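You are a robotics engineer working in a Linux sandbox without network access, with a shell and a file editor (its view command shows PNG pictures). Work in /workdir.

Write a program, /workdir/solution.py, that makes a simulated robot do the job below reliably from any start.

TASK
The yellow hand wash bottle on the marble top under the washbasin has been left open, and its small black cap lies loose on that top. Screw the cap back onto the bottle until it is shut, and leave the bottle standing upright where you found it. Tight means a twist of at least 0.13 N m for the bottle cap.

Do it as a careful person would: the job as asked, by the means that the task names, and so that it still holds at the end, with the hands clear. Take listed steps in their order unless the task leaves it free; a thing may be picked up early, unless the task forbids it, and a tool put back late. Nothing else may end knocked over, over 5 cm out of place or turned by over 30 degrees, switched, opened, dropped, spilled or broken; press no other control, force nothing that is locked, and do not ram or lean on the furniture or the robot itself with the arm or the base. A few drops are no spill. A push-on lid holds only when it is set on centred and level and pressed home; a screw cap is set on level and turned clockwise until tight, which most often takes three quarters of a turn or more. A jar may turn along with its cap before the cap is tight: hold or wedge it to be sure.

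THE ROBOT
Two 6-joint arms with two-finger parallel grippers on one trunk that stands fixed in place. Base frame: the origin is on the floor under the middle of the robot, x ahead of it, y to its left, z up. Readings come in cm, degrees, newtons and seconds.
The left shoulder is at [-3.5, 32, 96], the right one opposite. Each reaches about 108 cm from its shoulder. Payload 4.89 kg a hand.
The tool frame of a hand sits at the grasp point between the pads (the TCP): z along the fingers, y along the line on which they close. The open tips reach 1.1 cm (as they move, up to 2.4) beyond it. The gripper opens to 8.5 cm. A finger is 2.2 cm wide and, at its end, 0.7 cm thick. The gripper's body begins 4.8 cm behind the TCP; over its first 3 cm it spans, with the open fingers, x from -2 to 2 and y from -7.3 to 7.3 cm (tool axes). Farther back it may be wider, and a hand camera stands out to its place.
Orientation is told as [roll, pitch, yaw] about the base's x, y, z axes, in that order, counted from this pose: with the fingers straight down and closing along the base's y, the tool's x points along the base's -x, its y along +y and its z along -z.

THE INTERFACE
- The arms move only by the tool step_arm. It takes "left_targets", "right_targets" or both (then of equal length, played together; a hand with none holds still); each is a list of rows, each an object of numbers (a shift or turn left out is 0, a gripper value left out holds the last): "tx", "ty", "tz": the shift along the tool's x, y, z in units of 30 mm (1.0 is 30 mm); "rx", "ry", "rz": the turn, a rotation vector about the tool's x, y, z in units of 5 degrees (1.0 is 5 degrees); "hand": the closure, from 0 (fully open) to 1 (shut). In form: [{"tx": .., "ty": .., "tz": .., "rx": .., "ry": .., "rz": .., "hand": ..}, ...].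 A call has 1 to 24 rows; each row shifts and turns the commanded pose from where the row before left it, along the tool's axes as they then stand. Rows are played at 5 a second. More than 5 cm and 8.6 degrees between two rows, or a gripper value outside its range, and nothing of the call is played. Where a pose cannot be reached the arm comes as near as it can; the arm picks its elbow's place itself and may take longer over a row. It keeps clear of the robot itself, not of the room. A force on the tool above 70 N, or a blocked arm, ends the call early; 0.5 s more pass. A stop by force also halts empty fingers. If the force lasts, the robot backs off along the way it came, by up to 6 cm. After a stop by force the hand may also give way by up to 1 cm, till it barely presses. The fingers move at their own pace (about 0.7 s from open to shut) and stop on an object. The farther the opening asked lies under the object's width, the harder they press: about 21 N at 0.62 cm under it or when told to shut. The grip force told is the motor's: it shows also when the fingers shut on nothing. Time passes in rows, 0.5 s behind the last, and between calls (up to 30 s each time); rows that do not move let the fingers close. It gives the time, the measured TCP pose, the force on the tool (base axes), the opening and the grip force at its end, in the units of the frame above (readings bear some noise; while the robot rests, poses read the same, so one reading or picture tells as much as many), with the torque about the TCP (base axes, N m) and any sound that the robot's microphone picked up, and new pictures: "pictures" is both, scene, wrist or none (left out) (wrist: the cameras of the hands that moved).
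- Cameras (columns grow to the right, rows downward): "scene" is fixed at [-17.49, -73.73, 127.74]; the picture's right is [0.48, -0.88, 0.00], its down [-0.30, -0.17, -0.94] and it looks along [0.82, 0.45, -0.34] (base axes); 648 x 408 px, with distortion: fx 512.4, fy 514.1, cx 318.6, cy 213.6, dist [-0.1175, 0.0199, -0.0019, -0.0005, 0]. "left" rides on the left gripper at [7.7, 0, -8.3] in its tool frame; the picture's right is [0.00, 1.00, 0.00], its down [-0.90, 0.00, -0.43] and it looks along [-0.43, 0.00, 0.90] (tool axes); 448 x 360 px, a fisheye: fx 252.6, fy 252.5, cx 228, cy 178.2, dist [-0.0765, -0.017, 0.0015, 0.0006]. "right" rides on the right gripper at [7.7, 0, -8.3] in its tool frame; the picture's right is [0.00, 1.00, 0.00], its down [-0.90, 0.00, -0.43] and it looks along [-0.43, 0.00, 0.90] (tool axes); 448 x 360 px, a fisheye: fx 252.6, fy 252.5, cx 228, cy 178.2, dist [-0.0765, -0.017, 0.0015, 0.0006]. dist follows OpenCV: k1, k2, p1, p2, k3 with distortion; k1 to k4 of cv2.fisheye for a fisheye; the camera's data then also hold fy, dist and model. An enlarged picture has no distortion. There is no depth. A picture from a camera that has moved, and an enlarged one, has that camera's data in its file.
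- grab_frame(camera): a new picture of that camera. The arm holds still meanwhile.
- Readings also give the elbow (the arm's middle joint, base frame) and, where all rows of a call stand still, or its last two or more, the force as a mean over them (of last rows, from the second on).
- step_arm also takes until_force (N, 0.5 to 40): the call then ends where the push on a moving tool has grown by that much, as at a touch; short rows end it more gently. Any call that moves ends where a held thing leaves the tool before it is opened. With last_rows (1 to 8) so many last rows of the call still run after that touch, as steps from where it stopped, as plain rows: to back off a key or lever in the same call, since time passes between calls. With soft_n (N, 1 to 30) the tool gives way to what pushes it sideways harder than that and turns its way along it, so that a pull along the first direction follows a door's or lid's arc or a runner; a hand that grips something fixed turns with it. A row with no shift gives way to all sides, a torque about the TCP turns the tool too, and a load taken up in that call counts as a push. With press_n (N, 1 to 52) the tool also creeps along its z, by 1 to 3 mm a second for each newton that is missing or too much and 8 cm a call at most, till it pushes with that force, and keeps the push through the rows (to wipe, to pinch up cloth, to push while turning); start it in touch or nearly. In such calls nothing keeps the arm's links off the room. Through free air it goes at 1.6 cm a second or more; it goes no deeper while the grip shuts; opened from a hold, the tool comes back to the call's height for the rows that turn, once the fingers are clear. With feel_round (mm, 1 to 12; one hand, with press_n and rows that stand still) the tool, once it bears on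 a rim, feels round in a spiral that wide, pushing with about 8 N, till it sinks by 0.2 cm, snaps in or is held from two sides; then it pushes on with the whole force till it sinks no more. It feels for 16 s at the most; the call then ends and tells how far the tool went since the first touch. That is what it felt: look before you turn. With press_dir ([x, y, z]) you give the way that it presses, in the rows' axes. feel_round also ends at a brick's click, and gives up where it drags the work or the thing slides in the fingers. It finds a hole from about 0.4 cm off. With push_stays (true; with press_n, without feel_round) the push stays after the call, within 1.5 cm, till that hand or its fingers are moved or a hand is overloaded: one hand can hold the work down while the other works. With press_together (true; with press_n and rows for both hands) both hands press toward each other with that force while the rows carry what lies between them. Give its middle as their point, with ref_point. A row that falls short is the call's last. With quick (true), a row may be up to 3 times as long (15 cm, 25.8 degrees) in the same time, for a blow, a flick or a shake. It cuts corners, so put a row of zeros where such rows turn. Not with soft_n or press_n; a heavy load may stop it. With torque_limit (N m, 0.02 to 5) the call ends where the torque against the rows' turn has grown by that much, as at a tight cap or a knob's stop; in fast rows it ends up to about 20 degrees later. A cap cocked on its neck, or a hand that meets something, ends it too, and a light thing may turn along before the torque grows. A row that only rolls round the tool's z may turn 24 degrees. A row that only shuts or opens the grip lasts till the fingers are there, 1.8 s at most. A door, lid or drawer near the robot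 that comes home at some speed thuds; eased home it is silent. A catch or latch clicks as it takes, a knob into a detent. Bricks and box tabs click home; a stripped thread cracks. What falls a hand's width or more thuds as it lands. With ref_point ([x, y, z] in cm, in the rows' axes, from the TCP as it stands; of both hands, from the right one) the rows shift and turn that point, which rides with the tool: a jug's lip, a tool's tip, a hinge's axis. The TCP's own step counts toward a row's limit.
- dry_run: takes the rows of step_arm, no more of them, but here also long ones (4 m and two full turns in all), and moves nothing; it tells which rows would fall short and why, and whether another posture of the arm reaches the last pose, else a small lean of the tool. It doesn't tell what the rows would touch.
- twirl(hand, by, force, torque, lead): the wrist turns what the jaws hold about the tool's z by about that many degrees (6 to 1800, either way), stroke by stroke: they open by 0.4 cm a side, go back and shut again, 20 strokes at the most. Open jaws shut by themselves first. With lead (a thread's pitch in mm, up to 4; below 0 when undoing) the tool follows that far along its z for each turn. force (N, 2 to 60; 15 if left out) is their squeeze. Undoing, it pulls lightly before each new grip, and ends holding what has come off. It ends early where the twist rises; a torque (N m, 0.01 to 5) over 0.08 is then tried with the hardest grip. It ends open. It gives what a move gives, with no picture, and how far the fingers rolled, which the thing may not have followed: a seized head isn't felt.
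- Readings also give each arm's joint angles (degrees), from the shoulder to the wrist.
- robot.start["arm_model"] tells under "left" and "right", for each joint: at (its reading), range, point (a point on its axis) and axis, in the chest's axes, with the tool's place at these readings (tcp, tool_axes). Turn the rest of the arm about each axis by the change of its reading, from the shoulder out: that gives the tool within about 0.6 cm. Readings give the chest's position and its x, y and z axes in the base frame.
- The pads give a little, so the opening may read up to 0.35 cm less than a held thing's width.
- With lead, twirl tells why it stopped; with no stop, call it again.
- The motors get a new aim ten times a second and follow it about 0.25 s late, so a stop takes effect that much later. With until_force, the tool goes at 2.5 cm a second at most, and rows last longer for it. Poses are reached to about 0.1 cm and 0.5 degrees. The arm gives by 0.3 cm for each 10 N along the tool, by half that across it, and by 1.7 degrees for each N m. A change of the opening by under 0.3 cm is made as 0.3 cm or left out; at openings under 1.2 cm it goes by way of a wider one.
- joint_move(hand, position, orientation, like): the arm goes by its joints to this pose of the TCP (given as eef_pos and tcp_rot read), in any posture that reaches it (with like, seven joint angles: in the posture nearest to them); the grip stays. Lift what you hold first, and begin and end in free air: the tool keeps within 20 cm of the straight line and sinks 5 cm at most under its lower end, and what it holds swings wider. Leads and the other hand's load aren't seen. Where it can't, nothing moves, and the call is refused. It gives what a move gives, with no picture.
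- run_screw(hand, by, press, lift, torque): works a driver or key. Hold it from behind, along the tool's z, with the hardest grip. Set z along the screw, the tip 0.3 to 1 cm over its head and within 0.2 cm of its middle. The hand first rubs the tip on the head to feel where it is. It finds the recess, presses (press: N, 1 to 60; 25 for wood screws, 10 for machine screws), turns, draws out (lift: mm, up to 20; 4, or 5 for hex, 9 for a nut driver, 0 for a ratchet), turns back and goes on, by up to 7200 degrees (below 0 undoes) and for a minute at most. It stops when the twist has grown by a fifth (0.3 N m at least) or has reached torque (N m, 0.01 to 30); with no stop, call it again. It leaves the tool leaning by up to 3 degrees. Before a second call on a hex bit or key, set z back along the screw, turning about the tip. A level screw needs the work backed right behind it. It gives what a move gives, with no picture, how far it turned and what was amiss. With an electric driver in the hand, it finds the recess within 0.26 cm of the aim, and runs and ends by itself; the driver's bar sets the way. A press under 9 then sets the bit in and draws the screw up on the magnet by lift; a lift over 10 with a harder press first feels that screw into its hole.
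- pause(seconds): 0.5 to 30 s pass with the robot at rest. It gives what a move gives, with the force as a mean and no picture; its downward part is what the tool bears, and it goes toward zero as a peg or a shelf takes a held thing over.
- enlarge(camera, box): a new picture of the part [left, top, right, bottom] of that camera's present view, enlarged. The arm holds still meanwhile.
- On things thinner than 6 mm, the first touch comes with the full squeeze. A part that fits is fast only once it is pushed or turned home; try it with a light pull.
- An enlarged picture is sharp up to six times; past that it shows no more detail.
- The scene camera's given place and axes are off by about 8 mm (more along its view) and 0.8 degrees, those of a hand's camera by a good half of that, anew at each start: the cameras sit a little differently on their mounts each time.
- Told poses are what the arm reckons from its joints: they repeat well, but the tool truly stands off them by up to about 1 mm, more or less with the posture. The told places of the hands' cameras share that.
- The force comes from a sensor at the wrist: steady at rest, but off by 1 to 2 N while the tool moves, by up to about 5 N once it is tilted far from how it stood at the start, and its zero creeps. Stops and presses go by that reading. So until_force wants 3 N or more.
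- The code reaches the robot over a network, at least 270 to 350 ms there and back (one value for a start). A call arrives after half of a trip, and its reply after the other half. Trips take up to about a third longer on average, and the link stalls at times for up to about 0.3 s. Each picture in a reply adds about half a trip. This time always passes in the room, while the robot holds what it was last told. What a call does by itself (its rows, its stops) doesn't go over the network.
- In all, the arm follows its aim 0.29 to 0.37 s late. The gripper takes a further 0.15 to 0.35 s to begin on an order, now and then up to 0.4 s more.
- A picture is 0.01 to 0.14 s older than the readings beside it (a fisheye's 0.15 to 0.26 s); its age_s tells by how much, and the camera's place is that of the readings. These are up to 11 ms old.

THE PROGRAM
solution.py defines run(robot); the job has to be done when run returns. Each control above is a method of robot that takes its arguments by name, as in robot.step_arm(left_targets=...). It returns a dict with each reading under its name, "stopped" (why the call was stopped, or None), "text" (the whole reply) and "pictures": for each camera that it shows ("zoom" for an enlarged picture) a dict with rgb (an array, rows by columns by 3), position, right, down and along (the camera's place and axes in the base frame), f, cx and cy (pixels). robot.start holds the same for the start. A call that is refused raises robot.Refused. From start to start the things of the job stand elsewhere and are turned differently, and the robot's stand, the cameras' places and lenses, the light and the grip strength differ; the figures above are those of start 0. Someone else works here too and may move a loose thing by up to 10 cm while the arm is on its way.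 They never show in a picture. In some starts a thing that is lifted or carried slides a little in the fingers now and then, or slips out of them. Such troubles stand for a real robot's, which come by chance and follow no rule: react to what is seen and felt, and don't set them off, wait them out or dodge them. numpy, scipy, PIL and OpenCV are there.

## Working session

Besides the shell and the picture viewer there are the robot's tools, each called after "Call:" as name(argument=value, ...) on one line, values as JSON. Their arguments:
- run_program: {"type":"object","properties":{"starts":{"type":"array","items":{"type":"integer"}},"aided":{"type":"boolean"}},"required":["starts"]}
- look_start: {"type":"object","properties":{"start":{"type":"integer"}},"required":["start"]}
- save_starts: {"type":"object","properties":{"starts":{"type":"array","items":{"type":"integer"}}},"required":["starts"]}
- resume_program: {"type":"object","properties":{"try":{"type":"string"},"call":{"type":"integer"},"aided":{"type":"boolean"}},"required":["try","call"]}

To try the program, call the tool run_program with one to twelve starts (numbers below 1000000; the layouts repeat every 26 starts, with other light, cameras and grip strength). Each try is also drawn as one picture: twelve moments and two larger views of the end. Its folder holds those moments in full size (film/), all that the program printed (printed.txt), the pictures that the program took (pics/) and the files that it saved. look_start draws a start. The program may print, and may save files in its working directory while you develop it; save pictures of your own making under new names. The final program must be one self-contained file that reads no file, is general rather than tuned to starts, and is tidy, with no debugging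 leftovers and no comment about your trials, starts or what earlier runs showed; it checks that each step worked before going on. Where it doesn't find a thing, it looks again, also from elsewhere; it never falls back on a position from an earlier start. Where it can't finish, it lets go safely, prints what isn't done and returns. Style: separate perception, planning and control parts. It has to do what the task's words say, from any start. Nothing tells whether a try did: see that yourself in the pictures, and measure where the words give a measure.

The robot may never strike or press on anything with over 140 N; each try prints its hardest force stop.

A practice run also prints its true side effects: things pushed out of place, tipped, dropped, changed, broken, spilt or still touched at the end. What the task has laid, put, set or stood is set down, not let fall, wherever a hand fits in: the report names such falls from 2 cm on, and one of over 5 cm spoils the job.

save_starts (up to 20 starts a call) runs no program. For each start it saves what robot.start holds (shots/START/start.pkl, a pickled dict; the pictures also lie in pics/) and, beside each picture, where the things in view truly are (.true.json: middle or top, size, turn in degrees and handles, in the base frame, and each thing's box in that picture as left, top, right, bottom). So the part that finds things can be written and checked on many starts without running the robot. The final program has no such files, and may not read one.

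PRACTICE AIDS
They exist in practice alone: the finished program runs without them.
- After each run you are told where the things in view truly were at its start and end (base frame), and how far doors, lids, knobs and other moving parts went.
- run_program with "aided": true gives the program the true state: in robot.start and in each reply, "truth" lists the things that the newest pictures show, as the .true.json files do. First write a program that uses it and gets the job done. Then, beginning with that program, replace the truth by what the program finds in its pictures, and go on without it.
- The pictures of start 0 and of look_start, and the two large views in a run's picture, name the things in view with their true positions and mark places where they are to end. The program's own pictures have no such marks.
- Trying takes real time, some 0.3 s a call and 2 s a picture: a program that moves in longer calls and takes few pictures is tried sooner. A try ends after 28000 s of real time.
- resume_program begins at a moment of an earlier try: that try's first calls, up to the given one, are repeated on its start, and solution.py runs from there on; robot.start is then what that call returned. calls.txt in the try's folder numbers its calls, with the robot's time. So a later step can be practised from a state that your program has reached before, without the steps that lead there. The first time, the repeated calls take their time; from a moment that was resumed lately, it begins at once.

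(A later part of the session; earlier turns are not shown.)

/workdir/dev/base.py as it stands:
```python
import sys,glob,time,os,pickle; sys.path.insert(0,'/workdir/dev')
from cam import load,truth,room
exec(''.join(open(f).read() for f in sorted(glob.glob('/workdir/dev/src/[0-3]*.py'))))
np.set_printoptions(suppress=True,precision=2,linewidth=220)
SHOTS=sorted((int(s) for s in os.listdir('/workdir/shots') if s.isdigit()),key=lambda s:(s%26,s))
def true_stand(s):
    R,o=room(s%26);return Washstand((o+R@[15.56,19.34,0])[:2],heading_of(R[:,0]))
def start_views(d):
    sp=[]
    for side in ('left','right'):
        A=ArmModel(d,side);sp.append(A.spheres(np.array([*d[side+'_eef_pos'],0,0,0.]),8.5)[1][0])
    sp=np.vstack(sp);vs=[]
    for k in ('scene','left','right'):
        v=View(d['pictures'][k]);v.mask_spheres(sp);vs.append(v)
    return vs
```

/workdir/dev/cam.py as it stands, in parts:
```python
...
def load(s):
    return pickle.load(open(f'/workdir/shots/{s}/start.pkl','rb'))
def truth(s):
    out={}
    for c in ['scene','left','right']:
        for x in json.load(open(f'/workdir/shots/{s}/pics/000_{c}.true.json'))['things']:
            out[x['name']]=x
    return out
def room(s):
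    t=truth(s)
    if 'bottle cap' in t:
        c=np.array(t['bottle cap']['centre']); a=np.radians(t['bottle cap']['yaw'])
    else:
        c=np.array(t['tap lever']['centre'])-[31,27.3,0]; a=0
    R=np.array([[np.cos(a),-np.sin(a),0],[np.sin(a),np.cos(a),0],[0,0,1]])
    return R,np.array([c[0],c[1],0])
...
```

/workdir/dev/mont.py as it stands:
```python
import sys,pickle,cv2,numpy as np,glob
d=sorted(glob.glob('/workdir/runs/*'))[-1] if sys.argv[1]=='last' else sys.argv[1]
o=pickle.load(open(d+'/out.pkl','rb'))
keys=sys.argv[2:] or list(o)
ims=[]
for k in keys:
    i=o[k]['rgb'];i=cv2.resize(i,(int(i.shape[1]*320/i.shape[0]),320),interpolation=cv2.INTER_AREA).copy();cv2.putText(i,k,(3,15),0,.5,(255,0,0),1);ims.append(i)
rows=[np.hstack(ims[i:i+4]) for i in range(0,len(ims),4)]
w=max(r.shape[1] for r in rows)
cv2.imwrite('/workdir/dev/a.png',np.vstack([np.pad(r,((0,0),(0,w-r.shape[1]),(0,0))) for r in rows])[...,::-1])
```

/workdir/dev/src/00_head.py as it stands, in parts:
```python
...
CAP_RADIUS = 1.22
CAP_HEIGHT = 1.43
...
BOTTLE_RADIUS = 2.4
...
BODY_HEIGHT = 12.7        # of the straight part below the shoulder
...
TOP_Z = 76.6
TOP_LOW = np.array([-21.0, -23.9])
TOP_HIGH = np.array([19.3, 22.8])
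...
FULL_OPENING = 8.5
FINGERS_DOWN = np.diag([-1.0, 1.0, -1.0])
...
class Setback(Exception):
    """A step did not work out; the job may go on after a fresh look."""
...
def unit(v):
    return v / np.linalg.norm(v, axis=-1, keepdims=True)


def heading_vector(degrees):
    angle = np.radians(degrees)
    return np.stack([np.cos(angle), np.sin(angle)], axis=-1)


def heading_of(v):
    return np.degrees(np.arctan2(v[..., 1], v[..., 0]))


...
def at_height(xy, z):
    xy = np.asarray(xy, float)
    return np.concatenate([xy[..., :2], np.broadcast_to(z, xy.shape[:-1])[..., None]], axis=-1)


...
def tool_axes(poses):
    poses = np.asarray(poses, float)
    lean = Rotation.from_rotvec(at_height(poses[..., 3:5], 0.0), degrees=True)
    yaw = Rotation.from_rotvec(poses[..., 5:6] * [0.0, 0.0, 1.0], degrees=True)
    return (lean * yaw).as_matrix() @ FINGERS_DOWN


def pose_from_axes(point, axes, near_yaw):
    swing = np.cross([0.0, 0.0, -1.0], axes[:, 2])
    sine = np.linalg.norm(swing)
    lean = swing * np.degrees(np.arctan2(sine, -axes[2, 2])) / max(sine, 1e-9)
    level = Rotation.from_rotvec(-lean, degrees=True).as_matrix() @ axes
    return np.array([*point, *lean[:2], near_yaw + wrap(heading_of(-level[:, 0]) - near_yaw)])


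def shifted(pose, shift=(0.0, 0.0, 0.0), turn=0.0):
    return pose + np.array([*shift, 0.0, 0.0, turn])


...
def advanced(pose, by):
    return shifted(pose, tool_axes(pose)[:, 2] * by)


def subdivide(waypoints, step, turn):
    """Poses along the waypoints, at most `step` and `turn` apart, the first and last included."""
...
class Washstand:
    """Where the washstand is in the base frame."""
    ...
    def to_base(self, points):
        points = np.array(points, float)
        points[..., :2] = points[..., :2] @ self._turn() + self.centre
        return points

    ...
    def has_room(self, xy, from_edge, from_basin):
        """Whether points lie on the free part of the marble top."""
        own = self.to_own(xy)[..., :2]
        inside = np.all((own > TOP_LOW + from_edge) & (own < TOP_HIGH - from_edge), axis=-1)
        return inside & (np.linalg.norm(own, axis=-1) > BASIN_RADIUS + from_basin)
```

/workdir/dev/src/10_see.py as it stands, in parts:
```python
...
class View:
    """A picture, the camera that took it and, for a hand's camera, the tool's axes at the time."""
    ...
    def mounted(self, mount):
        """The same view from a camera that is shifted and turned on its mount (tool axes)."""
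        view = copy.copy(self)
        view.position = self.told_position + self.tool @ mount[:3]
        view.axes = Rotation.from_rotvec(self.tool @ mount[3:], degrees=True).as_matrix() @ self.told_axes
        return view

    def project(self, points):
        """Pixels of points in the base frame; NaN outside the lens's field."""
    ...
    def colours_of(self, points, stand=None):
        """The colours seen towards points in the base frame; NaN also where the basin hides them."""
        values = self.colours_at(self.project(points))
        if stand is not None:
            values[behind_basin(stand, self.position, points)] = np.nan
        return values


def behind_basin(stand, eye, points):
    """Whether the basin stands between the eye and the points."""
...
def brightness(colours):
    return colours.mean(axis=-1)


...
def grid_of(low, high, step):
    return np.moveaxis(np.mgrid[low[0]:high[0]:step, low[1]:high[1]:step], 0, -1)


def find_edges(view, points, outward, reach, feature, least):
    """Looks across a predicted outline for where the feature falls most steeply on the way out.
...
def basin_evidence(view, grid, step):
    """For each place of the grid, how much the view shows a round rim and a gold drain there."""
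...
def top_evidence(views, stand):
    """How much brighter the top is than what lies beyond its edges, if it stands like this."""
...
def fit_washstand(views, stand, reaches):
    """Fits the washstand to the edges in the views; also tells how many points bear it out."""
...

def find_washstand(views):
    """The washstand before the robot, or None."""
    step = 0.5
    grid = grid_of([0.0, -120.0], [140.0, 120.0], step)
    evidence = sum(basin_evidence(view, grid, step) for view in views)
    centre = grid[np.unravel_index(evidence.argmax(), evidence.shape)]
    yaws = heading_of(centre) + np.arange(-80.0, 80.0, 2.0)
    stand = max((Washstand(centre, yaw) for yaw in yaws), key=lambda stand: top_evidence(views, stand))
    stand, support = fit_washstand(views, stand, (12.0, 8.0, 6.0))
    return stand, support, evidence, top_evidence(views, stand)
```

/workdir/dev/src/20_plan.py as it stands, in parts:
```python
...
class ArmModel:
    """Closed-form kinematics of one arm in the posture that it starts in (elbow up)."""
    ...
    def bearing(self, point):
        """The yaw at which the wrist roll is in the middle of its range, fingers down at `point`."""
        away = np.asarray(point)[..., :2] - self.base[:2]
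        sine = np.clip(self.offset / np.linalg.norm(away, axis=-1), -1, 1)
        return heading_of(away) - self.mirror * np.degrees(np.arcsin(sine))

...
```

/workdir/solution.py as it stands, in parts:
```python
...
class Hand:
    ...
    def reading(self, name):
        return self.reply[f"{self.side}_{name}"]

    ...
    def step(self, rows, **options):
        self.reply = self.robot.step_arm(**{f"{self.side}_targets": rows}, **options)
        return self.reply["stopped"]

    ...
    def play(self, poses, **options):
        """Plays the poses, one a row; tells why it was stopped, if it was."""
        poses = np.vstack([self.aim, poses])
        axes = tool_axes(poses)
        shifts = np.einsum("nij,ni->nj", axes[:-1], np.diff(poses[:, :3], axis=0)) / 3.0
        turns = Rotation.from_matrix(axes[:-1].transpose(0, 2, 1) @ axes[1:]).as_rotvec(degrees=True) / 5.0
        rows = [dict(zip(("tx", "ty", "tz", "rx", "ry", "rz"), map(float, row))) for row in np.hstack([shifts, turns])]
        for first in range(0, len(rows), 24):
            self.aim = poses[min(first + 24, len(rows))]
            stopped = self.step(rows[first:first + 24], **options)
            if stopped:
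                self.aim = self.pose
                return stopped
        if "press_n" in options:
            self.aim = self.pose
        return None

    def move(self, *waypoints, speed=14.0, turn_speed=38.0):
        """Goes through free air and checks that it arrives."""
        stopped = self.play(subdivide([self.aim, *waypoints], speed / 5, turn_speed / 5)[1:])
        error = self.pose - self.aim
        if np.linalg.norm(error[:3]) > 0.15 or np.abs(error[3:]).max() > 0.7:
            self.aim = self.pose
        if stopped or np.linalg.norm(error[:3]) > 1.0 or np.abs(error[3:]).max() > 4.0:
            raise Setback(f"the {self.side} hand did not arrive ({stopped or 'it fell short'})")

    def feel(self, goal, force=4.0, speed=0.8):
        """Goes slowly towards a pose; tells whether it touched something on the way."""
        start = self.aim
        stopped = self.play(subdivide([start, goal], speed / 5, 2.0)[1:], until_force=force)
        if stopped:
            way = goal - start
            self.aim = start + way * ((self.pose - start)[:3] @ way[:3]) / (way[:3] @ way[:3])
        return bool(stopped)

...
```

```bash
cd /workdir; python - <<'EOF'
p='/workdir/dev/src/10_see.py';s=open(p).read()
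a=s.index("def find_washstand(views):")
s=s[:a]+'''def find_washstand(views):
    """The washstand before the robot, or None."""
    step = 0.5
    grid = grid_of([0.0, -120.0], [140.0, 120.0], step)
    evidence = sum(basin_evidence(view, grid, step) for view in views)
    peaks = np.argwhere(evidence == ndimage.maximum_filter(evidence, 25))
    candidates = []
    for peak in sorted(map(tuple, peaks), key=lambda peak: -evidence[peak])[:3]:
        stands = [Washstand(grid[peak], yaw) for yaw in heading_of(grid[peak]) + np.arange(-80.0, 80.0, 2.0)]
        stand = max(stands, key=lambda stand: top_evidence(views, stand))
        stand, support = fit_washstand(views, stand, (12.0, 8.0, 6.0))
        candidates.append((evidence[peak] + support / 200 + top_evidence(views, stand) / 40, stand))
    merit, stand = max(candidates, key=lambda candidate: candidate[0])
    return stand if merit > 2.2 else None, [round(c[0],2) for c in candidates]


'''
open(p,'w').write(s)
EOF
cat > dev/src/11_see.py <<'EOF'
# ---------------------------------------- bottle and cap

@dataclass
class Shape:
    """An upright cylinder with a rounded top edge, and how it stands out from what is behind it."""
    radius: float
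    height: float
    rounding: float
    feature: callable
    contrast: float

    def outline(self, eye, feet, count):
        """Points on the silhouette, with outward and along directions, for each place of its foot.

        The points come in four runs of `count`: the foot, one side, the top and the other side.
        """
        feet = np.asarray(feet, float)[..., None, :]
        towards = eye - feet
        graze = np.degrees(np.arccos(np.minimum(self.radius / np.linalg.norm(towards[..., :2], axis=-1), 0.9)))
        share, one = (np.arange(count) + 0.5) / count, np.ones(count)
        angles = np.concatenate([graze * (2 * share - 1), graze * one,
                                 graze + (360 - 2 * graze) * share, -graze * one], axis=-1)
        heights = (self.height - self.rounding) * np.concatenate([0 * one, share, one, 1 - share])
        rounding = self.rounding * np.concatenate([0 * one, one, one, one])[:, None]
        climb = np.concatenate([0 * one, one, 0 * one, -one])[:, None]
        radial = at_height(heading_vector(heading_of(towards) + angles), 0.0)
        along = np.where(climb == 0, np.cross(UP, radial), climb * UP)
        core = feet + (self.radius - rounding) * radial + heights[:, None] * UP
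        outward = unit(np.cross(along, core - eye))
        outward *= np.sign(np.sum(outward * (core - feet - UP * self.height / 2), axis=-1, keepdims=True))
        return core + rounding * outward, np.array([outward, along])


def darkness(colours):
    return -brightness(colours)


CAP = Shape(CAP_RADIUS, CAP_HEIGHT, 0.15, darkness, 0.5)
BOTTLE = Shape(BOTTLE_RADIUS, BODY_HEIGHT + 1.2, 1.5, goldness, 0.18)


def likeness(view, stand, shape, places):
    """For each place on the top, how well the view shows the thing standing there (1 at best)."""
    points, (outward, _) = shape.outline(view.position, at_height(places, TOP_Z), 6)
    band = 0.3 * shape.radius * outward
    inside, outside = view.colours_of(points - band, stand), view.colours_of(points + band, stand)
    contrast = np.clip(shape.feature(inside - outside) / shape.contrast, -1.0, 1.0)
    known = np.isfinite(contrast)
    return np.where(known, 1.5 * contrast - 0.5, 0.0).sum(axis=-1) / np.maximum(known.sum(axis=-1), 18)


def find_thing(views, stand, shape, besides=None):
    """Where on the top the bottle or the cap stands, or None; `besides` is a place that is taken."""
    places = stand.to_base(grid_of(TOP_LOW - 1.0, TOP_HIGH + 1.0, 0.2 * shape.radius).reshape(-1, 2))
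    places = places[stand.has_room(places, -1.0, shape.radius - 1.5)]
    if besides is not None:
        places = places[np.linalg.norm(places - besides, axis=1) > BOTTLE_RADIUS]
    return places, np.array([likeness(view, stand, shape, places) for view in views])


EOF
sed -i 's/^FINGERS_DOWN = .*/&\nUP = np.array([0.0, 0.0, 1.0])/' dev/src/00_head.py
cat > dev/tstand.py <<'EOF'
exec(open('/workdir/dev/base.py').read())
for s in SHOTS:
    d=load(s);T=true_stand(s);vs=start_views(d)
    t=time.time();st,m=find_washstand(vs)
    out=''
    for sh,tp in ((BOTTLE,np.array(truth(s)['hand wash bottle']['centre'][:2])),(CAP,room(s%26)[1][:2])):
        P,L=find_thing(vs,st,sh)
        e=np.linalg.norm(P-tp,axis=1)
        out+=' | '+' '.join('%.2f(%.1f)/%.2f'%(l[e<4].max(),e[e<4][l[e<4].argmax()],l[e>=4].max()) for l in L)
    print(s,s%26,[float(x) for x in m],out,'%.1f'%(time.time()-t))
EOF
python dev/tstand.py
```

```text
0 0 [5.21, 1.29, 0.61]  | 0.88(1.2)/0.62 0.35(3.8)/0.35 0.94(1.0)/0.43 | 1.00(1.2)/0.55 1.00(1.1)/0.33 0.96(0.6)/0.34 2.0
26 0 [4.7, 0.82, 0.83]  | 0.94(1.1)/0.37 0.00(4.0)/0.00 0.93(0.8)/0.43 | 1.00(1.5)/0.45 1.00(0.5)/0.38 1.00(0.7)/0.32 1.9
52 0 [4.63, 1.05, 1.56]  | 0.91(1.4)/0.61 0.12(1.9)/0.13 0.89(0.5)/0.17 | 1.00(1.3)/0.28 1.00(0.7)/0.41 0.95(0.5)/0.21 1.8
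78 0 [3.97, 1.28, 0.82]  | 0.87(2.9)/0.62 0.00(3.9)/0.00 0.81(0.7)/0.38 | 1.00(1.1)/0.45 1.00(0.7)/0.14 1.00(1.1)/0.28 1.8
1 1 [4.37, 1.03, 1.15]  | 1.00(0.9)/0.00 0.00(3.0)/0.00 0.39(0.2)/0.00 | 1.00(0.8)/0.39 1.00(0.7)/0.18 1.00(0.3)/0.38 1.8
27 1 [3.35, 1.1, 0.99]  | 0.76(1.8)/0.00 0.22(0.5)/0.11 0.22(1.1)/0.00 | 1.00(1.7)/0.44 1.00(0.4)/0.45 1.00(1.1)/0.61 1.7
53 1 [5.09, 1.21, 1.1]  | 0.89(1.4)/0.32 0.37(0.7)/0.00 0.92(0.1)/0.00 | 1.00(1.6)/0.29 1.00(0.6)/0.33 1.00(0.2)/0.37 1.8
79 1 [5.08, 1.32, 0.98]  | 0.79(0.4)/0.00 0.37(1.5)/0.19 0.32(0.4)/0.00 | 0.96(0.5)/0.48 1.00(0.8)/0.36 1.00(0.3)/0.46 1.8
2 2 [2.95, 0.72, 0.66]  | 0.74(1.9)/0.36 0.17(3.3)/0.17 0.52(2.0)/0.41 | 1.00(2.6)/0.77 1.00(0.8)/0.49 1.00(0.2)/0.56 1.9
28 2 [4.2, 0.75, 1.17]  | 0.98(1.1)/0.25 0.27(0.9)/0.12 0.06(0.9)/0.00 | 0.99(0.9)/0.66 1.00(0.8)/0.14 1.00(0.4)/0.34 1.8
54 2 [3.69, 0.87, 0.67]  | 1.00(1.4)/0.27 0.00(4.0)/0.00 0.61(0.7)/0.07 | 1.00(1.7)/0.34 1.00(0.6)/0.69 1.00(0.8)/0.56 1.8
80 2 [3.83, 0.9, 1.18]  | 1.00(0.6)/0.00 0.07(1.0)/0.06 0.00(3.9)/0.00 | 1.00(1.1)/0.56 1.00(0.6)/0.75 1.00(0.7)/0.30 1.8
3 3 [4.69, 1.2, 0.91]  | 0.88(1.3)/0.30 0.25(1.7)/0.14 0.43(1.2)/0.13 | 0.68(0.9)/0.85 1.00(0.8)/0.49 1.00(1.1)/0.35 1.8
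29 3 [3.14, 1.1, 0.88]  | 1.00(1.0)/0.00 0.00(3.9)/0.00 0.00(3.9)/0.00 | 1.00(0.7)/0.66 1.00(0.4)/0.44 1.00(1.3)/0.65 1.7
55 3 [4.73, 1.18, 0.87]  | 1.00(1.0)/0.24 0.00(4.0)/0.00 0.07(1.3)/0.02 | 1.00(0.9)/0.52 1.00(0.5)/0.63 1.00(0.9)/0.64 1.8
81 3 [4.67, 0.92, 0.89]  | 1.00(1.5)/0.24 0.29(0.3)/0.10 0.58(1.2)/0.19 | 1.00(1.8)/0.49 1.00(0.6)/0.42 1.00(1.2)/0.45 1.8
4 4 [3.86, 1.19, 0.96]  | 1.00(1.8)/0.25 0.28(1.3)/0.11 0.70(1.1)/0.00 | 1.00(1.8)/0.72 1.00(0.9)/0.17 1.00(0.8)/0.41 1.8
30 4 [4.11, 1.01, 0.93]  | 0.99(0.8)/0.00 0.34(0.9)/0.03 0.95(0.7)/0.00 | 1.00(1.2)/0.83 1.00(0.8)/0.12 1.00(0.6)/0.05 1.8
56 4 [4.01, 1.23, 1.12]  | 0.98(2.1)/0.11 0.26(1.5)/0.12 0.42(0.4)/0.13 | 1.00(1.3)/0.24 1.00(0.3)/0.39 1.00(0.6)/0.41 1.8
82 4 [4.7, 1.03, 0.98]  | 0.97(0.6)/0.00 0.36(1.5)/0.18 0.90(0.1)/0.00 | 1.00(0.2)/0.58 0.52(1.4)/0.22 1.00(0.5)/0.28 1.8
5 5 [4.18, 0.95, 0.98]  | 1.00(1.5)/0.11 0.15(3.1)/0.11 0.00(3.5)/0.00 | 1.00(2.0)/0.48 1.00(1.1)/0.32 1.00(1.3)/0.33 1.8
31 5 [3.71, 0.98, 0.78]  | 1.00(0.7)/0.23 0.00(2.9)/0.03 0.79(0.7)/0.27 | 0.95(0.6)/0.63 1.00(1.4)/0.11 1.00(0.5)/0.28 1.7
57 5 [4.35, 1.27, 1.02]  | 1.00(1.4)/0.16 0.00(3.9)/0.00 0.00(3.9)/0.00 | 0.97(1.1)/0.81 1.00(0.3)/0.44 1.00(0.7)/0.37 1.7
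83 5 [4.29, 1.39, 1.26]  | 1.00(0.8)/0.53 0.00(4.0)/0.00 0.02(1.6)/0.00 | 1.00(0.8)/0.56 1.00(0.5)/0.35 1.00(1.3)/0.06 1.6
6 6 [4.26, 0.83, 0.67]  | 1.00(2.8)/0.25 0.44(0.4)/0.21 0.78(0.9)/0.00 | 0.00(3.9)/0.21 1.00(0.8)/0.19 1.00(0.5)/0.26 1.6
32 6 [3.68, 1.18, 1.05]  | 0.78(0.9)/0.05 0.64(2.2)/0.30 0.78(0.2)/0.00 | 0.94(1.6)/0.45 1.00(1.5)/0.66 0.98(0.2)/0.40 1.6
58 6 [3.43, 0.62, 0.95]  | 0.86(3.5)/0.72 0.56(1.5)/0.23 0.84(1.3)/0.28 | 0.00(4.0)/0.44 1.00(1.1)/0.17 1.00(1.2)/0.37 1.7
84 6 [4.32, 1.08, 0.85]  | 1.00(0.6)/0.00 0.70(0.9)/0.40 0.80(0.8)/0.00 | 0.97(0.3)/0.54 1.00(1.1)/0.27 1.00(0.3)/0.61 1.7
7 7 [3.78, 1.33, 1.26]  | 0.97(3.2)/0.83 0.20(3.8)/0.18 0.00(3.8)/0.00 | 1.00(1.7)/0.30 1.00(1.2)/0.68 1.00(0.4)/0.09 1.8
33 7 [5.23, 1.6, 1.72]  | 0.47(1.8)/0.33 0.66(1.1)/0.57 0.99(0.5)/0.18 | 1.00(0.7)/0.51 1.00(1.0)/0.14 1.00(1.0)/0.23 1.7
59 7 [3.79, 1.28, 0.81]  | 0.99(2.3)/0.69 0.36(1.7)/0.27 0.42(0.9)/0.15 | 1.00(1.5)/0.10 1.00(0.8)/0.33 1.00(0.7)/0.30 1.9
85 7 [4.44, 1.04, 1.23]  | 0.68(0.7)/0.18 0.27(1.7)/0.26 0.99(0.9)/0.46 | 1.00(1.1)/0.36 1.00(0.7)/0.14 0.93(0.5)/0.34 1.7
8 8 [3.87, 1.13, 0.96]  | 0.98(1.0)/0.11 0.42(0.8)/0.00 0.67(1.2)/0.26 | 0.84(1.3)/0.58 1.00(0.2)/0.20 1.00(1.3)/0.44 1.8
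34 8 [3.14, 0.93, 1.03]  | 0.92(2.6)/0.21 0.00(3.5)/0.00 0.00(4.0)/0.00 | 1.00(2.0)/0.20 1.00(0.9)/0.54 1.00(1.1)/0.45 1.7
60 8 [3.95, 1.21, 1.01]  | 0.92(2.5)/0.00 0.43(1.8)/0.30 0.85(0.3)/0.06 | 1.00(2.3)/0.53 1.00(0.9)/0.58 1.00(0.5)/0.36 1.8
86 8 [3.73, 1.23, 0.76]  | 0.91(1.3)/0.14 0.39(0.7)/0.24 0.65(0.3)/0.09 | 0.98(1.1)/0.87 1.00(0.4)/0.33 1.00(0.2)/0.28 1.7
9 9 [4.3, 0.95, 1.12]  | 0.92(1.2)/0.00 0.47(0.9)/0.11 0.88(0.5)/0.25 | 1.00(1.5)/0.61 0.78(0.3)/0.47 1.00(0.8)/0.51 1.7
35 9 [5.43, 0.71, 0.89]  | 1.00(1.4)/0.08 0.37(0.9)/0.03 0.85(1.4)/0.18 | 0.96(1.3)/0.71 0.80(0.3)/0.46 1.00(1.3)/0.23 1.7
61 9 [4.56, 1.59, 0.94]  | 0.91(1.1)/0.55 0.24(0.9)/0.17 0.26(0.6)/0.03 | 1.00(0.3)/0.60 1.00(0.4)/0.40 1.00(0.6)/0.26 1.7
87 9 [3.52, 0.93, 1.03]  | 0.98(1.3)/0.06 0.36(0.9)/0.16 0.50(0.9)/0.06 | 0.92(1.5)/0.67 1.00(0.5)/0.03 1.00(1.4)/0.56 1.8
10 10 [4.86, 0.97, 1.04]  | 1.00(1.0)/0.23 0.00(3.8)/0.00 0.14(0.5)/0.00 | 0.98(1.0)/0.51 1.00(0.4)/0.25 1.00(0.4)/0.29 1.7
36 10 [4.35, 1.16, 0.85]  | 1.00(1.1)/0.37 0.00(4.0)/0.00 0.08(0.6)/0.00 | 1.00(1.3)/0.46 1.00(0.4)/0.51 1.00(0.7)/0.45 1.8
62 10 [4.11, 1.21, 0.89]  | 1.00(0.7)/0.06 0.00(3.8)/0.00 0.00(3.8)/0.00 | 1.00(1.2)/0.56 1.00(0.2)/0.75 1.00(0.8)/0.58 1.8
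88 10 [2.97, 1.38, 0.67]  | 0.85(3.8)/0.88 0.00(3.9)/0.02 0.00(3.9)/0.01 | 1.00(3.2)/0.58 1.00(0.7)/0.76 1.00(1.0)/0.42 1.8
11 11 [3.41, 1.13, 1.23]  | 0.88(2.2)/0.18 0.64(0.4)/0.11 1.00(0.4)/0.17 | 0.79(1.7)/0.74 1.00(0.8)/0.75 1.00(1.3)/0.05 1.8
37 11 [2.96, 1.0, 0.79]  | 0.88(0.6)/0.00 0.50(1.1)/0.17 0.92(0.6)/0.00 | 1.00(0.9)/0.47 1.00(0.7)/0.50 1.00(0.5)/0.53 1.8
63 11 [4.09, 0.99, 1.02]  | 0.89(1.1)/0.19 0.33(0.4)/0.08 0.79(1.5)/0.26 | 0.54(1.3)/0.62 1.00(0.8)/0.19 1.00(1.7)/0.57 1.8
89 11 [4.82, 0.94, 0.76]  | 1.00(1.4)/0.25 0.41(1.3)/0.20 0.97(0.8)/0.12 | 1.00(1.1)/0.33 1.00(0.3)/0.34 1.00(0.9)/0.77 1.7
12 12 [3.86, 1.07, 0.62]  | 0.99(0.8)/0.04 0.31(0.7)/0.00 0.09(0.8)/0.00 | 1.00(1.0)/0.93 1.00(0.6)/0.18 1.00(0.5)/0.26 1.7
38 12 [3.62, 1.01, 1.11]  | 0.86(0.8)/0.00 0.38(0.6)/0.17 0.80(0.4)/0.08 | 1.00(1.1)/0.55 1.00(0.6)/0.00 1.00(1.0)/0.41 1.7
64 12 [2.87, 1.64, 1.21]  | 0.82(1.3)/0.00 0.23(0.7)/0.04 0.64(1.1)/0.00 | 1.00(1.8)/0.21 1.00(0.5)/0.32 1.00(1.3)/0.43 1.7
13 13 [3.38, 0.8, 0.89]  | 0.89(2.5)/0.79 0.52(0.4)/0.17 0.93(0.8)/0.56 | 1.00(1.6)/0.20 0.71(0.1)/0.79 0.72(1.0)/0.50 1.7
39 13 [4.08, 0.81, 0.8]  | 0.89(2.7)/0.64 0.53(1.5)/0.17 0.47(0.9)/0.00 | 1.00(2.4)/0.49 0.01(3.3)/0.05 0.99(1.1)/0.41 1.7
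65 13 [2.97, 0.68, 0.96]  | 0.83(3.4)/0.82 0.55(1.1)/0.11 0.90(0.9)/0.30 | 1.00(3.3)/0.51 0.81(0.7)/0.80 1.00(0.6)/0.47 1.7
```

```bash
cd /workdir; cat runs/010_start4/solution.py | tail -40; python dev/mont.py runs/010_start4 s0 s1 s2 s3 s4 s5 s6 s7 s8 s9 s10 s11; python - <<'EOF'
import glob,pickle
for f in sorted(glob.glob('runs/*/*.pkl')):
    o=pickle.load(open(f,'rb')); print(f,type(o),list(o)[:40] if isinstance(o,dict) else len(o))
EOF
```

```text
def down(yaw): return rot_of([0,0,yaw])
class Arm:
    def __init__(s,robot,side):
        s.robot=robot;s.side=side;s.take(robot.start)
    def take(s,r):
        s.r=r;s.p=np.array(r[s.side+'_eef_pos'],float);s.R=rot_of(r[s.side+'_tcp_rot']);return r
    def show(s,tag=''):
        r=s.r;h=s.side
        print(tag,'t',r['time_s'],r[h+'_eef_pos'],r[h+'_tcp_rot'],'F',r[h+'_wrist_force'],'T',r[h+'_torque'],'w',r[h+'_gripper_width'],r[h+'_finger_force'],'stop',r['stopped'])
    def step(s,rows,**k):
        return s.take(s.robot.step_arm(**{s.side+'_targets':rows},**k))
    def move(s,p=None,R=None,hand=None,v=3.0,w=7.0,**k):
        p=s.p if p is None else np.array(p,float);R=s.R if R is None else R
        rv=Rot.from_matrix(s.R.T@R).as_rotvec(degrees=True);d=p-s.p
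        n=int(max(1,np.ceil(np.linalg.norm(d)/v),np.ceil(np.linalg.norm(rv)/w)))
        rows=[];Rc=s.R
        for i in range(n):
            t=Rc.T@d/n/3;q=rv/n/5
            row=dict(tx=t[0],ty=t[1],tz=t[2],rx=q[0],ry=q[1],rz=q[2]);row={a:float(b) for a,b in row.items()}
            if hand is not None: row['hand']=hand
            rows.append(row);Rc=Rc@Rot.from_rotvec(rv/n,degrees=True).as_matrix()
        for i in range(0,n,24): r=s.step(rows[i:i+24],**k)
        return r
    def grip(s,w): return s.step([{'hand':float(1-w/8.5)}])
def thing(r,name):
    for t in r['truth']['things'] if isinstance(r['truth'],dict) else r['truth']:
        if t['name']==name: return t
def save(name,obj): pickle.dump(obj,open(name+'.pkl','wb'))
def tr(robot,tag=''):
    r=robot.grab_frame(camera='scene')
    print('   TRUTH',tag,[(t['name'][-3:],t['centre'],t['yaw'],t['tilt']) for t in r['truth'] if 'bottle' in t['name']])
def run(robot):
    a=Arm(robot,'right');a.take(robot.pause(seconds=0.5));out={}
    R=down(15)
    def sh(d,n=1,**k):
        t=R.T@np.array(d)/3/n
        a.step([dict(tx=float(t[0]),ty=float(t[1]),tz=float(t[2]))]*n,**k)
    for i,d in enumerate([(0,0,0)]+[(0,0.03,0)]*7+[(0,-0.03,0)]*5+[(0.03,0,0)]*5):
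        sh(d);p=robot.enlarge(camera='right',box=[190,140,265,215])['pictures']['zoom'];p['d']=d;p['tcp']=a.r['right_eef_pos'];p['j']=a.r['right_joint angles'];out['s%d'%i]=p
    save('out',out)
runs/002_start2/out.pkl <class 'dict'> ['y0', 'y90', 'y90w45', 'y90w24', 'neck', 'neckz', 'necks', 'caps']
runs/003_start4/out.pkl <class 'dict'> ['c0', 'c1', 'n0', 'n1', 'n2', 'n3']
runs/009_start4/out.pkl <class 'dict'> ['p0', 'p1', 'p2', 'p3', 'p4', 'p5', 'p6', 'p7', 'p8', 'p9', 'p10', 'p11']
runs/010_start4/out.pkl <class 'dict'> ['s0', 's1', 's2', 's3', 's4', 's5', 's6', 's7', 's8', 's9', 's10', 's11', 's12', 's13', 's14', 's15', 's16', 's17']
```

View /workdir/dev/a.png

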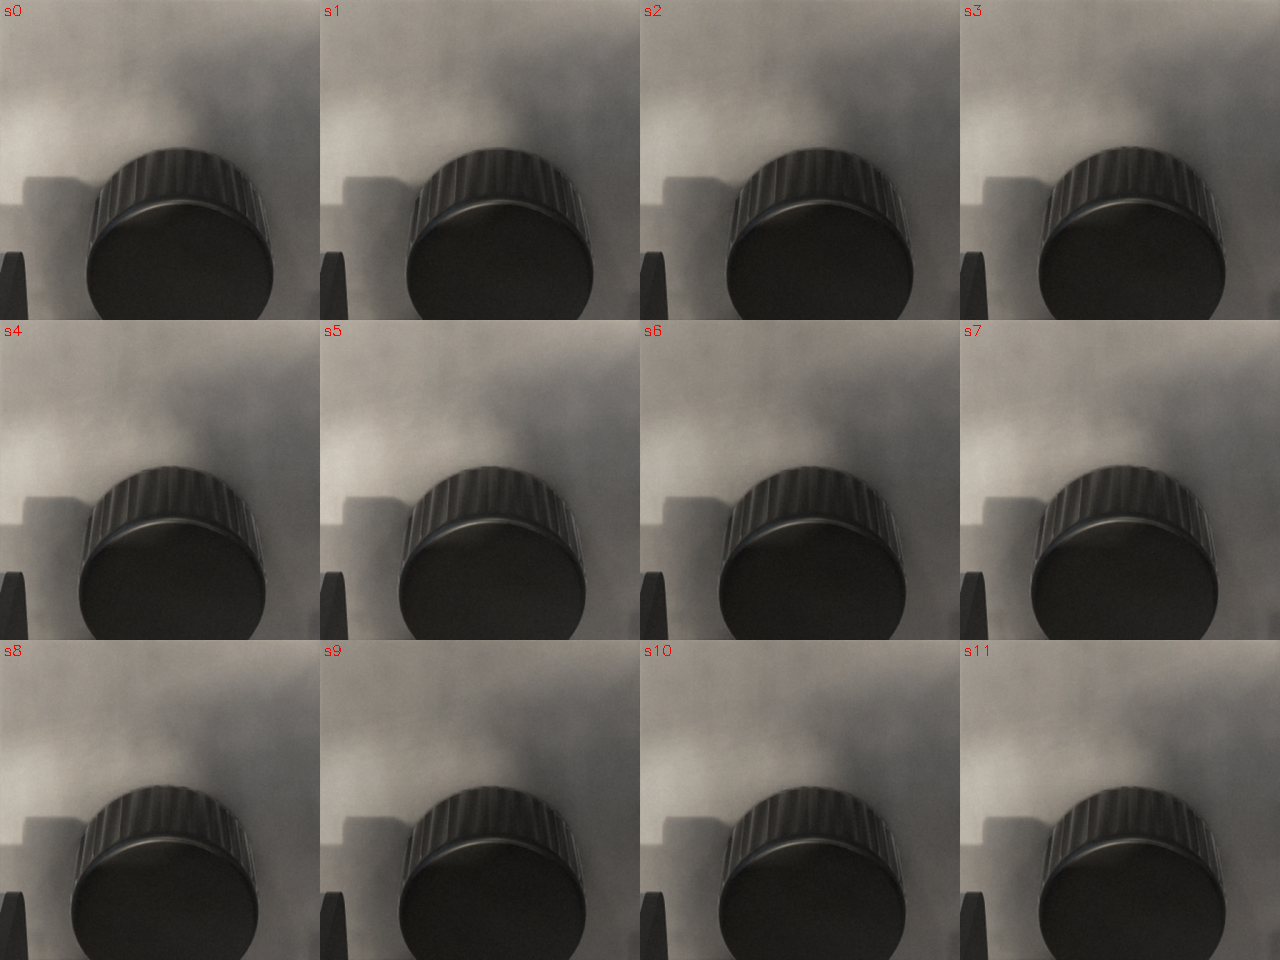

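```bash
cd /workdir; python - <<'EOF'
p='/workdir/dev/src/10_see.py';s=open(p).read()
s=s.replace("    return stand if merit > 2.2 else None, [round(c[0],2) for c in candidates]\n","    return stand if merit > 2.2 else None\n")
open(p,'w').write(s)
p='/workdir/dev/src/11_see.py';s=open(p).read()
a=s.index("def find_thing(")
s=s[:a]+'''def find_thing(views, stand, shape):
    """Roughly where on the top the bottle or the cap stands, or None."""
    step = 0.2 * shape.radius
    grid = stand.to_base(grid_of(TOP_LOW - 1.0, TOP_HIGH + 1.0, step))
    free = stand.has_room(grid, -1.0, shape.radius - 1.5)
    maps = np.zeros((len(views), *free.shape))
    maps[:, free] = [np.maximum(likeness(view, stand, shape, grid[free]), 0.0) for view in views]
    agreement = ndimage.maximum_filter(maps ** 2, (1, int(4.0 / step), int(4.0 / step))).sum(axis=0)
    distances = np.array([np.linalg.norm(view.position - at_height(grid, TOP_Z), axis=-1) for view in views])
    merit = ndimage.gaussian_filter(maps, (0, 1, 1)) + agreement - distances / 150
    best = np.unravel_index(np.where(maps >= shape.convincing, merit, -np.inf).argmax(), maps.shape)
    return grid[best[1:]] if maps[best] >= shape.convincing else None


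@dataclass
class Sighting:
    """The edges of a thing in one view, and where its foot is by that view alone."""
    view: View
    shape: Shape
    foot: np.ndarray
    pixels: np.ndarray
    normals: np.ndarray
    found: np.ndarray

    def misfits(self, foot, mount=None):
        """How far (cm) the edges are from the outline of the thing with its foot there."""
        view = self.view if mount is None else self.view.mounted(mount)
        points = self.shape.outline(view.position, foot, OUTLINE_POINTS)[0][self.found]
        across = np.sum((view.project(points) - self.pixels[self.found]) * self.normals[self.found], axis=1)
        return np.nan_to_num(across) * np.linalg.norm(points - view.position, axis=1) / view.focal[0]


def sight(view, stand, shape, foot, runs=(0, 1, 2, 3), firmness=0.05):
    """Fits these runs of a thing's outline to a view, starting at `foot`; None if they do not fit.

    `firmness` is how strongly the foot is held at its height.
    """
    height = foot[2]
    wanted = np.isin(np.arange(4 * OUTLINE_POINTS) // OUTLINE_POINTS, runs)
    pixel = np.linalg.norm(foot - view.position) / view.focal[0]
    for reach in (0.4, 0.2, 0.08):
        reach = max(reach * shape.radius, 2.5 * pixel)
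        points, directions = shape.outline(view.position, foot, OUTLINE_POINTS)
        pixels, normals, found = find_edges(view, points, directions, reach / pixel, shape.feature, shape.contrast / 40)
        seen = Sighting(view, shape, foot, pixels, normals, found & wanted & ~behind_basin(stand, view.position, points))
        if seen.found.sum() < 0.25 * wanted.sum():
            return None
        foot = least_squares(lambda at: np.append(seen.misfits(at), firmness * (at[2] - height)), foot,
                             loss="cauchy", f_scale=reach / 5).x
    seen.foot = foot
    seen.found[seen.found] = np.abs(seen.misfits(foot)) < max(0.04 * shape.radius, pixel)
    return seen if seen.found.sum() >= 0.25 * wanted.sum() else None


def fit_together(sightings, mount, mount_play):
    """The thing's foot and the camera's mount that explain all the sightings, and the worst misfit.

    `mount_play` is how far (cm, and degrees) the mount may be from the one given.
    """
    def misfits(guess):
        edges = np.concatenate([seen.misfits(guess[:3], guess[3:]) for seen in sightings])
        return np.concatenate([edges / 0.03, (guess[3:] - mount) / mount_play, [(guess[2] - TOP_Z) / 0.1]])

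    fit = least_squares(misfits, [*sightings[-1].foot[:2], TOP_Z, *mount], loss="soft_l1").x
    return fit[:3], fit[3:], max(np.abs(seen.misfits(fit[:3], fit[3:])).mean() for seen in sightings)


'''
s=s.replace("    contrast: float\n","    contrast: float\n    convincing: float\n")
s=s.replace("darkness, 0.5)","darkness, 0.6, 0.7)").replace("goldness, 0.18)","goldness, 0.18, 0.55)\nOUTLINE_POINTS = 30")
open(p,'w').write(s)
EOF
cat > dev/tstand.py <<'EOF'
exec(open('/workdir/dev/base.py').read())
for s in SHOTS:
    d=load(s);T=true_stand(s);vs=start_views(d)
    t=time.time();st=find_washstand(vs)
    out=[]
    for sh,tp in ((BOTTLE,np.array(truth(s)['hand wash bottle']['centre'][:2])),(CAP,room(s%26)[1][:2])):
        P=find_thing(vs,st,sh)
        out.append(None if P is None else round(float(np.linalg.norm(P-tp)),1))
    print(s,s%26,out,'%.1f'%(time.time()-t),end=' | ')
EOF
python dev/tstand.py
cat > dev/src/30_control.py <<'EOF'
# ======================================================================================
# Control
# ======================================================================================

class Hand:
    """Moves one arm through poses, takes pictures with its camera and keeps its latest readings."""

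    def __init__(self, robot, side):
        self.robot, self.side = robot, side
        self.model = ArmModel(robot.start, side)
        self.reply = robot.start
        self.aim = np.zeros(6)
        self.aim = self.first_pose = self.pose
        self.first_view = View(robot.start["pictures"][side], tool_axes(self.pose))
        self.mount = np.zeros(6)
        self.calibrated = False

    def reading(self, name):
        return self.reply[f"{self.side}_{name}"]

    @property
    def pose(self):
        axes = Rotation.from_euler("xyz", self.reading("tcp_rot"), degrees=True).as_matrix() @ FINGERS_DOWN
        return pose_from_axes(self.reading("eef_pos"), axes, self.aim[5])

    @property
    def opening(self):
        return self.reading("gripper_width")

    def spheres(self):
        return self.model.spheres(self.pose, self.opening)[1][0]

    def step(self, rows, **options):
        self.reply = self.robot.step_arm(**{f"{self.side}_targets": rows}, **options)
        return self.reply["stopped"]

    def rest(self):
        self.reply = self.robot.pause(seconds=0.5)

    def play(self, poses, **options):
        """Plays the poses, one a row; tells why it was stopped, if it was."""
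        poses = np.vstack([self.aim, poses])
        axes = tool_axes(poses)
        shifts = np.einsum("nij,ni->nj", axes[:-1], np.diff(poses[:, :3], axis=0)) / 3.0
        turns = Rotation.from_matrix(axes[:-1].transpose(0, 2, 1) @ axes[1:]).as_rotvec(degrees=True) / 5.0
        rows = [dict(zip(("tx", "ty", "tz", "rx", "ry", "rz"), map(float, row))) for row in np.hstack([shifts, turns])]
        for first in range(0, len(rows), 24):
            stopped = self.step(rows[first:first + 24], **options)
            self.aim = poses[min(first + 24, len(rows))]
            if stopped:
                self.aim = self.pose
                return stopped
        if "press_n" in options:
            self.aim = self.pose
        return None

    def move(self, *waypoints, speed=14.0, turn_speed=38.0):
        """Goes through free air and checks that it arrives."""
        stopped = self.play(subdivide([self.aim, *waypoints], speed / 5, turn_speed / 5)[1:])
        error = self.pose - self.aim
        if np.linalg.norm(error[:3]) > 0.3 or np.abs(error[3:]).max() > 1.0:
            self.aim = self.pose
        if stopped or np.linalg.norm(error[:3]) > 1.0 or np.abs(error[3:]).max() > 4.0:
            raise Setback(f"the {self.side} hand did not arrive ({stopped or 'it fell short'})")

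    def settle(self, goal):
        """Comes to rest exactly at a nearby pose. The joints stick, so each try takes the same run-up."""
        run_up = at_height(0.35 * heading_vector(self.model.bearing(goal) + 90.0), 0.15)
        aim = goal
        for _ in range(4):
            self.move(shifted(aim, run_up), shifted(aim, run_up), aim, aim, speed=4.0)
            error = (self.pose - goal)[:3]
            if np.linalg.norm(error[:2]) < 0.02:
                return
            aim = shifted(aim, -error)

    def feel(self, goal, force=4.0, speed=0.8):
        """Goes slowly towards a pose; tells whether it touched something on the way."""
        start = self.aim
        stopped = self.play(subdivide([start, goal], speed / 5, 2.0)[1:], until_force=force)
        if stopped:
            way = goal - start
            self.aim = start + way * ((self.pose - start)[:3] @ way[:3]) / (way[:3] @ way[:3])
        return bool(stopped)

    def set_opening(self, opening):
        self.step([{"hand": float(1.0 - opening / FULL_OPENING)}])

    def grip(self, narrowest, widest):
        """Shuts the fingers and checks that they hold something of the expected width."""
        self.set_opening(0.0)
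        if not narrowest <= self.opening <= widest:
            raise Setback(f"the {self.side} hand shut to {self.opening:.1f} cm")

    def back_off(self, opening, by):
        """Lets go and draws back along the fingers."""
        self.set_opening(opening)
        self.move(advanced(self.aim, -by), speed=6.0)

    def load(self):
        """The downward force on the tool at rest."""
        self.rest()
        return -self.reading("wrist_force")[2]

    def twist(self):
        """The torque at rest with which the tool is urged anticlockwise, seen from above."""
        self.rest()
        return self.reading("torque")[2]

    def picture(self):
        self.rest()
        self.reply = self.robot.grab_frame(camera=self.side)
        return View(self.reply["pictures"][self.side], tool_axes(self.pose)).mounted(self.mount)

    def close_up(self, points):
        """An enlarged view that takes in the points."""
        self.rest()
        in_tool = (points - self.pose[:3]) @ tool_axes(self.pose)
        pixels = self.first_view.mounted(self.mount).project(self.first_pose[:3] + in_tool @ self.first_view.tool.T)
        size = np.array(self.first_view.colour.shape[1::-1])
        pixels = np.clip(np.nan_to_num(pixels), 0, size)
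        half = int(np.clip(np.ptp(pixels, axis=0).max() / 2, 38, size.min() / 2))
        middle = np.clip((pixels.min(axis=0) + pixels.max(axis=0)) // 2, half, size - half)
        box = [int(side) for side in (*(middle - half), *(middle + half))]
        self.reply = self.robot.enlarge(camera=self.side, box=box)
        return View(self.reply["pictures"]["zoom"], tool_axes(self.pose)).mounted(self.mount)


EOF
```

```text
0 0 [1.0, 1.3] 1.9 | 26 0 [0.8, 0.5] 1.8 | 52 0 [0.5, 0.5] 1.9 | 78 0 [0.7, 0.8] 1.8 | 1 1 [0.9, 0.7] 1.8 | 27 1 [1.8, 0.2] 1.8 | 53 1 [0.1, 0.4] 1.8 | 79 1 [0.2, 0.1] 1.8 | 2 2 [1.9, 0.6] 1.7 | 28 2 [0.6, 0.2] 1.8 | 54 2 [0.9, 0.5] 1.8 | 80 2 [0.9, 0.7] 1.7 | 3 3 [1.3, 0.9] 1.8 | 29 3 [0.7, 0.2] 1.8 | 55 3 [0.6, 0.4] 1.8 | 81 3 [0.9, 0.9] 1.8 | 4 4 [0.2, 0.3] 1.8 | 30 4 [1.1, 1.0] 1.8 | 56 4 [1.4, 0.5] 1.8 | 82 4 [0.1, 0.4] 1.8 | 5 5 [1.5, 0.9] 1.7 | 31 5 [0.2, 1.2] 1.8 | 57 5 [1.4, 0.4] 1.9 | 83 5 [0.9, 1.0] 1.9 | 6 6 [0.4, 0.9] 1.8 | 32 6 [0.6, 1.1] 1.8 | 58 6 [1.3, 1.3] 1.8 | 84 6 [0.8, 0.7] 1.8 | 7 7 [2.5, 0.0] 1.9 | 33 7 [0.5, 0.8] 1.9 | 59 7 [2.4, 0.8] 1.8 | 85 7 [0.4, 0.7] 1.7 | 8 8 [0.6, 0.2] 1.7 | 34 8 [2.9, 0.7] 1.6 | 60 8 [0.3, 0.8] 1.6 | 86 8 [0.3, 0.3] 1.8 | 9 9 [0.4, 0.6] 1.9 | 35 9 [0.9, 1.1] 1.9 | 61 9 [1.0, 0.7] 1.8 | 87 9 [1.3, 1.2] 2.0 | 10 10 [0.5, 0.1] 1.9 | 36 10 [1.5, 0.5] 1.9 | 62 10 [0.8, 0.3] 1.7 | 88 10 [3.8, 0.8] 1.6 | 11 11 [0.4, 0.7] 1.6 | 37 11 [0.1, 0.5] 1.6 | 63 11 [0.4, 0.6] 1.8 | 89 11 [0.3, 0.5] 1.9 | 12 12 [0.8, 0.2] 1.8 | 38 12 [0.3, 0.7] 1.8 | 64 12 [0.4, 0.2] 1.8 | 13 13 [0.8, 2.0] 1.8 | 39 13 [2.4, 2.4] 1.7 | 65 13 [0.3, 0.6] 1.7 | 
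```

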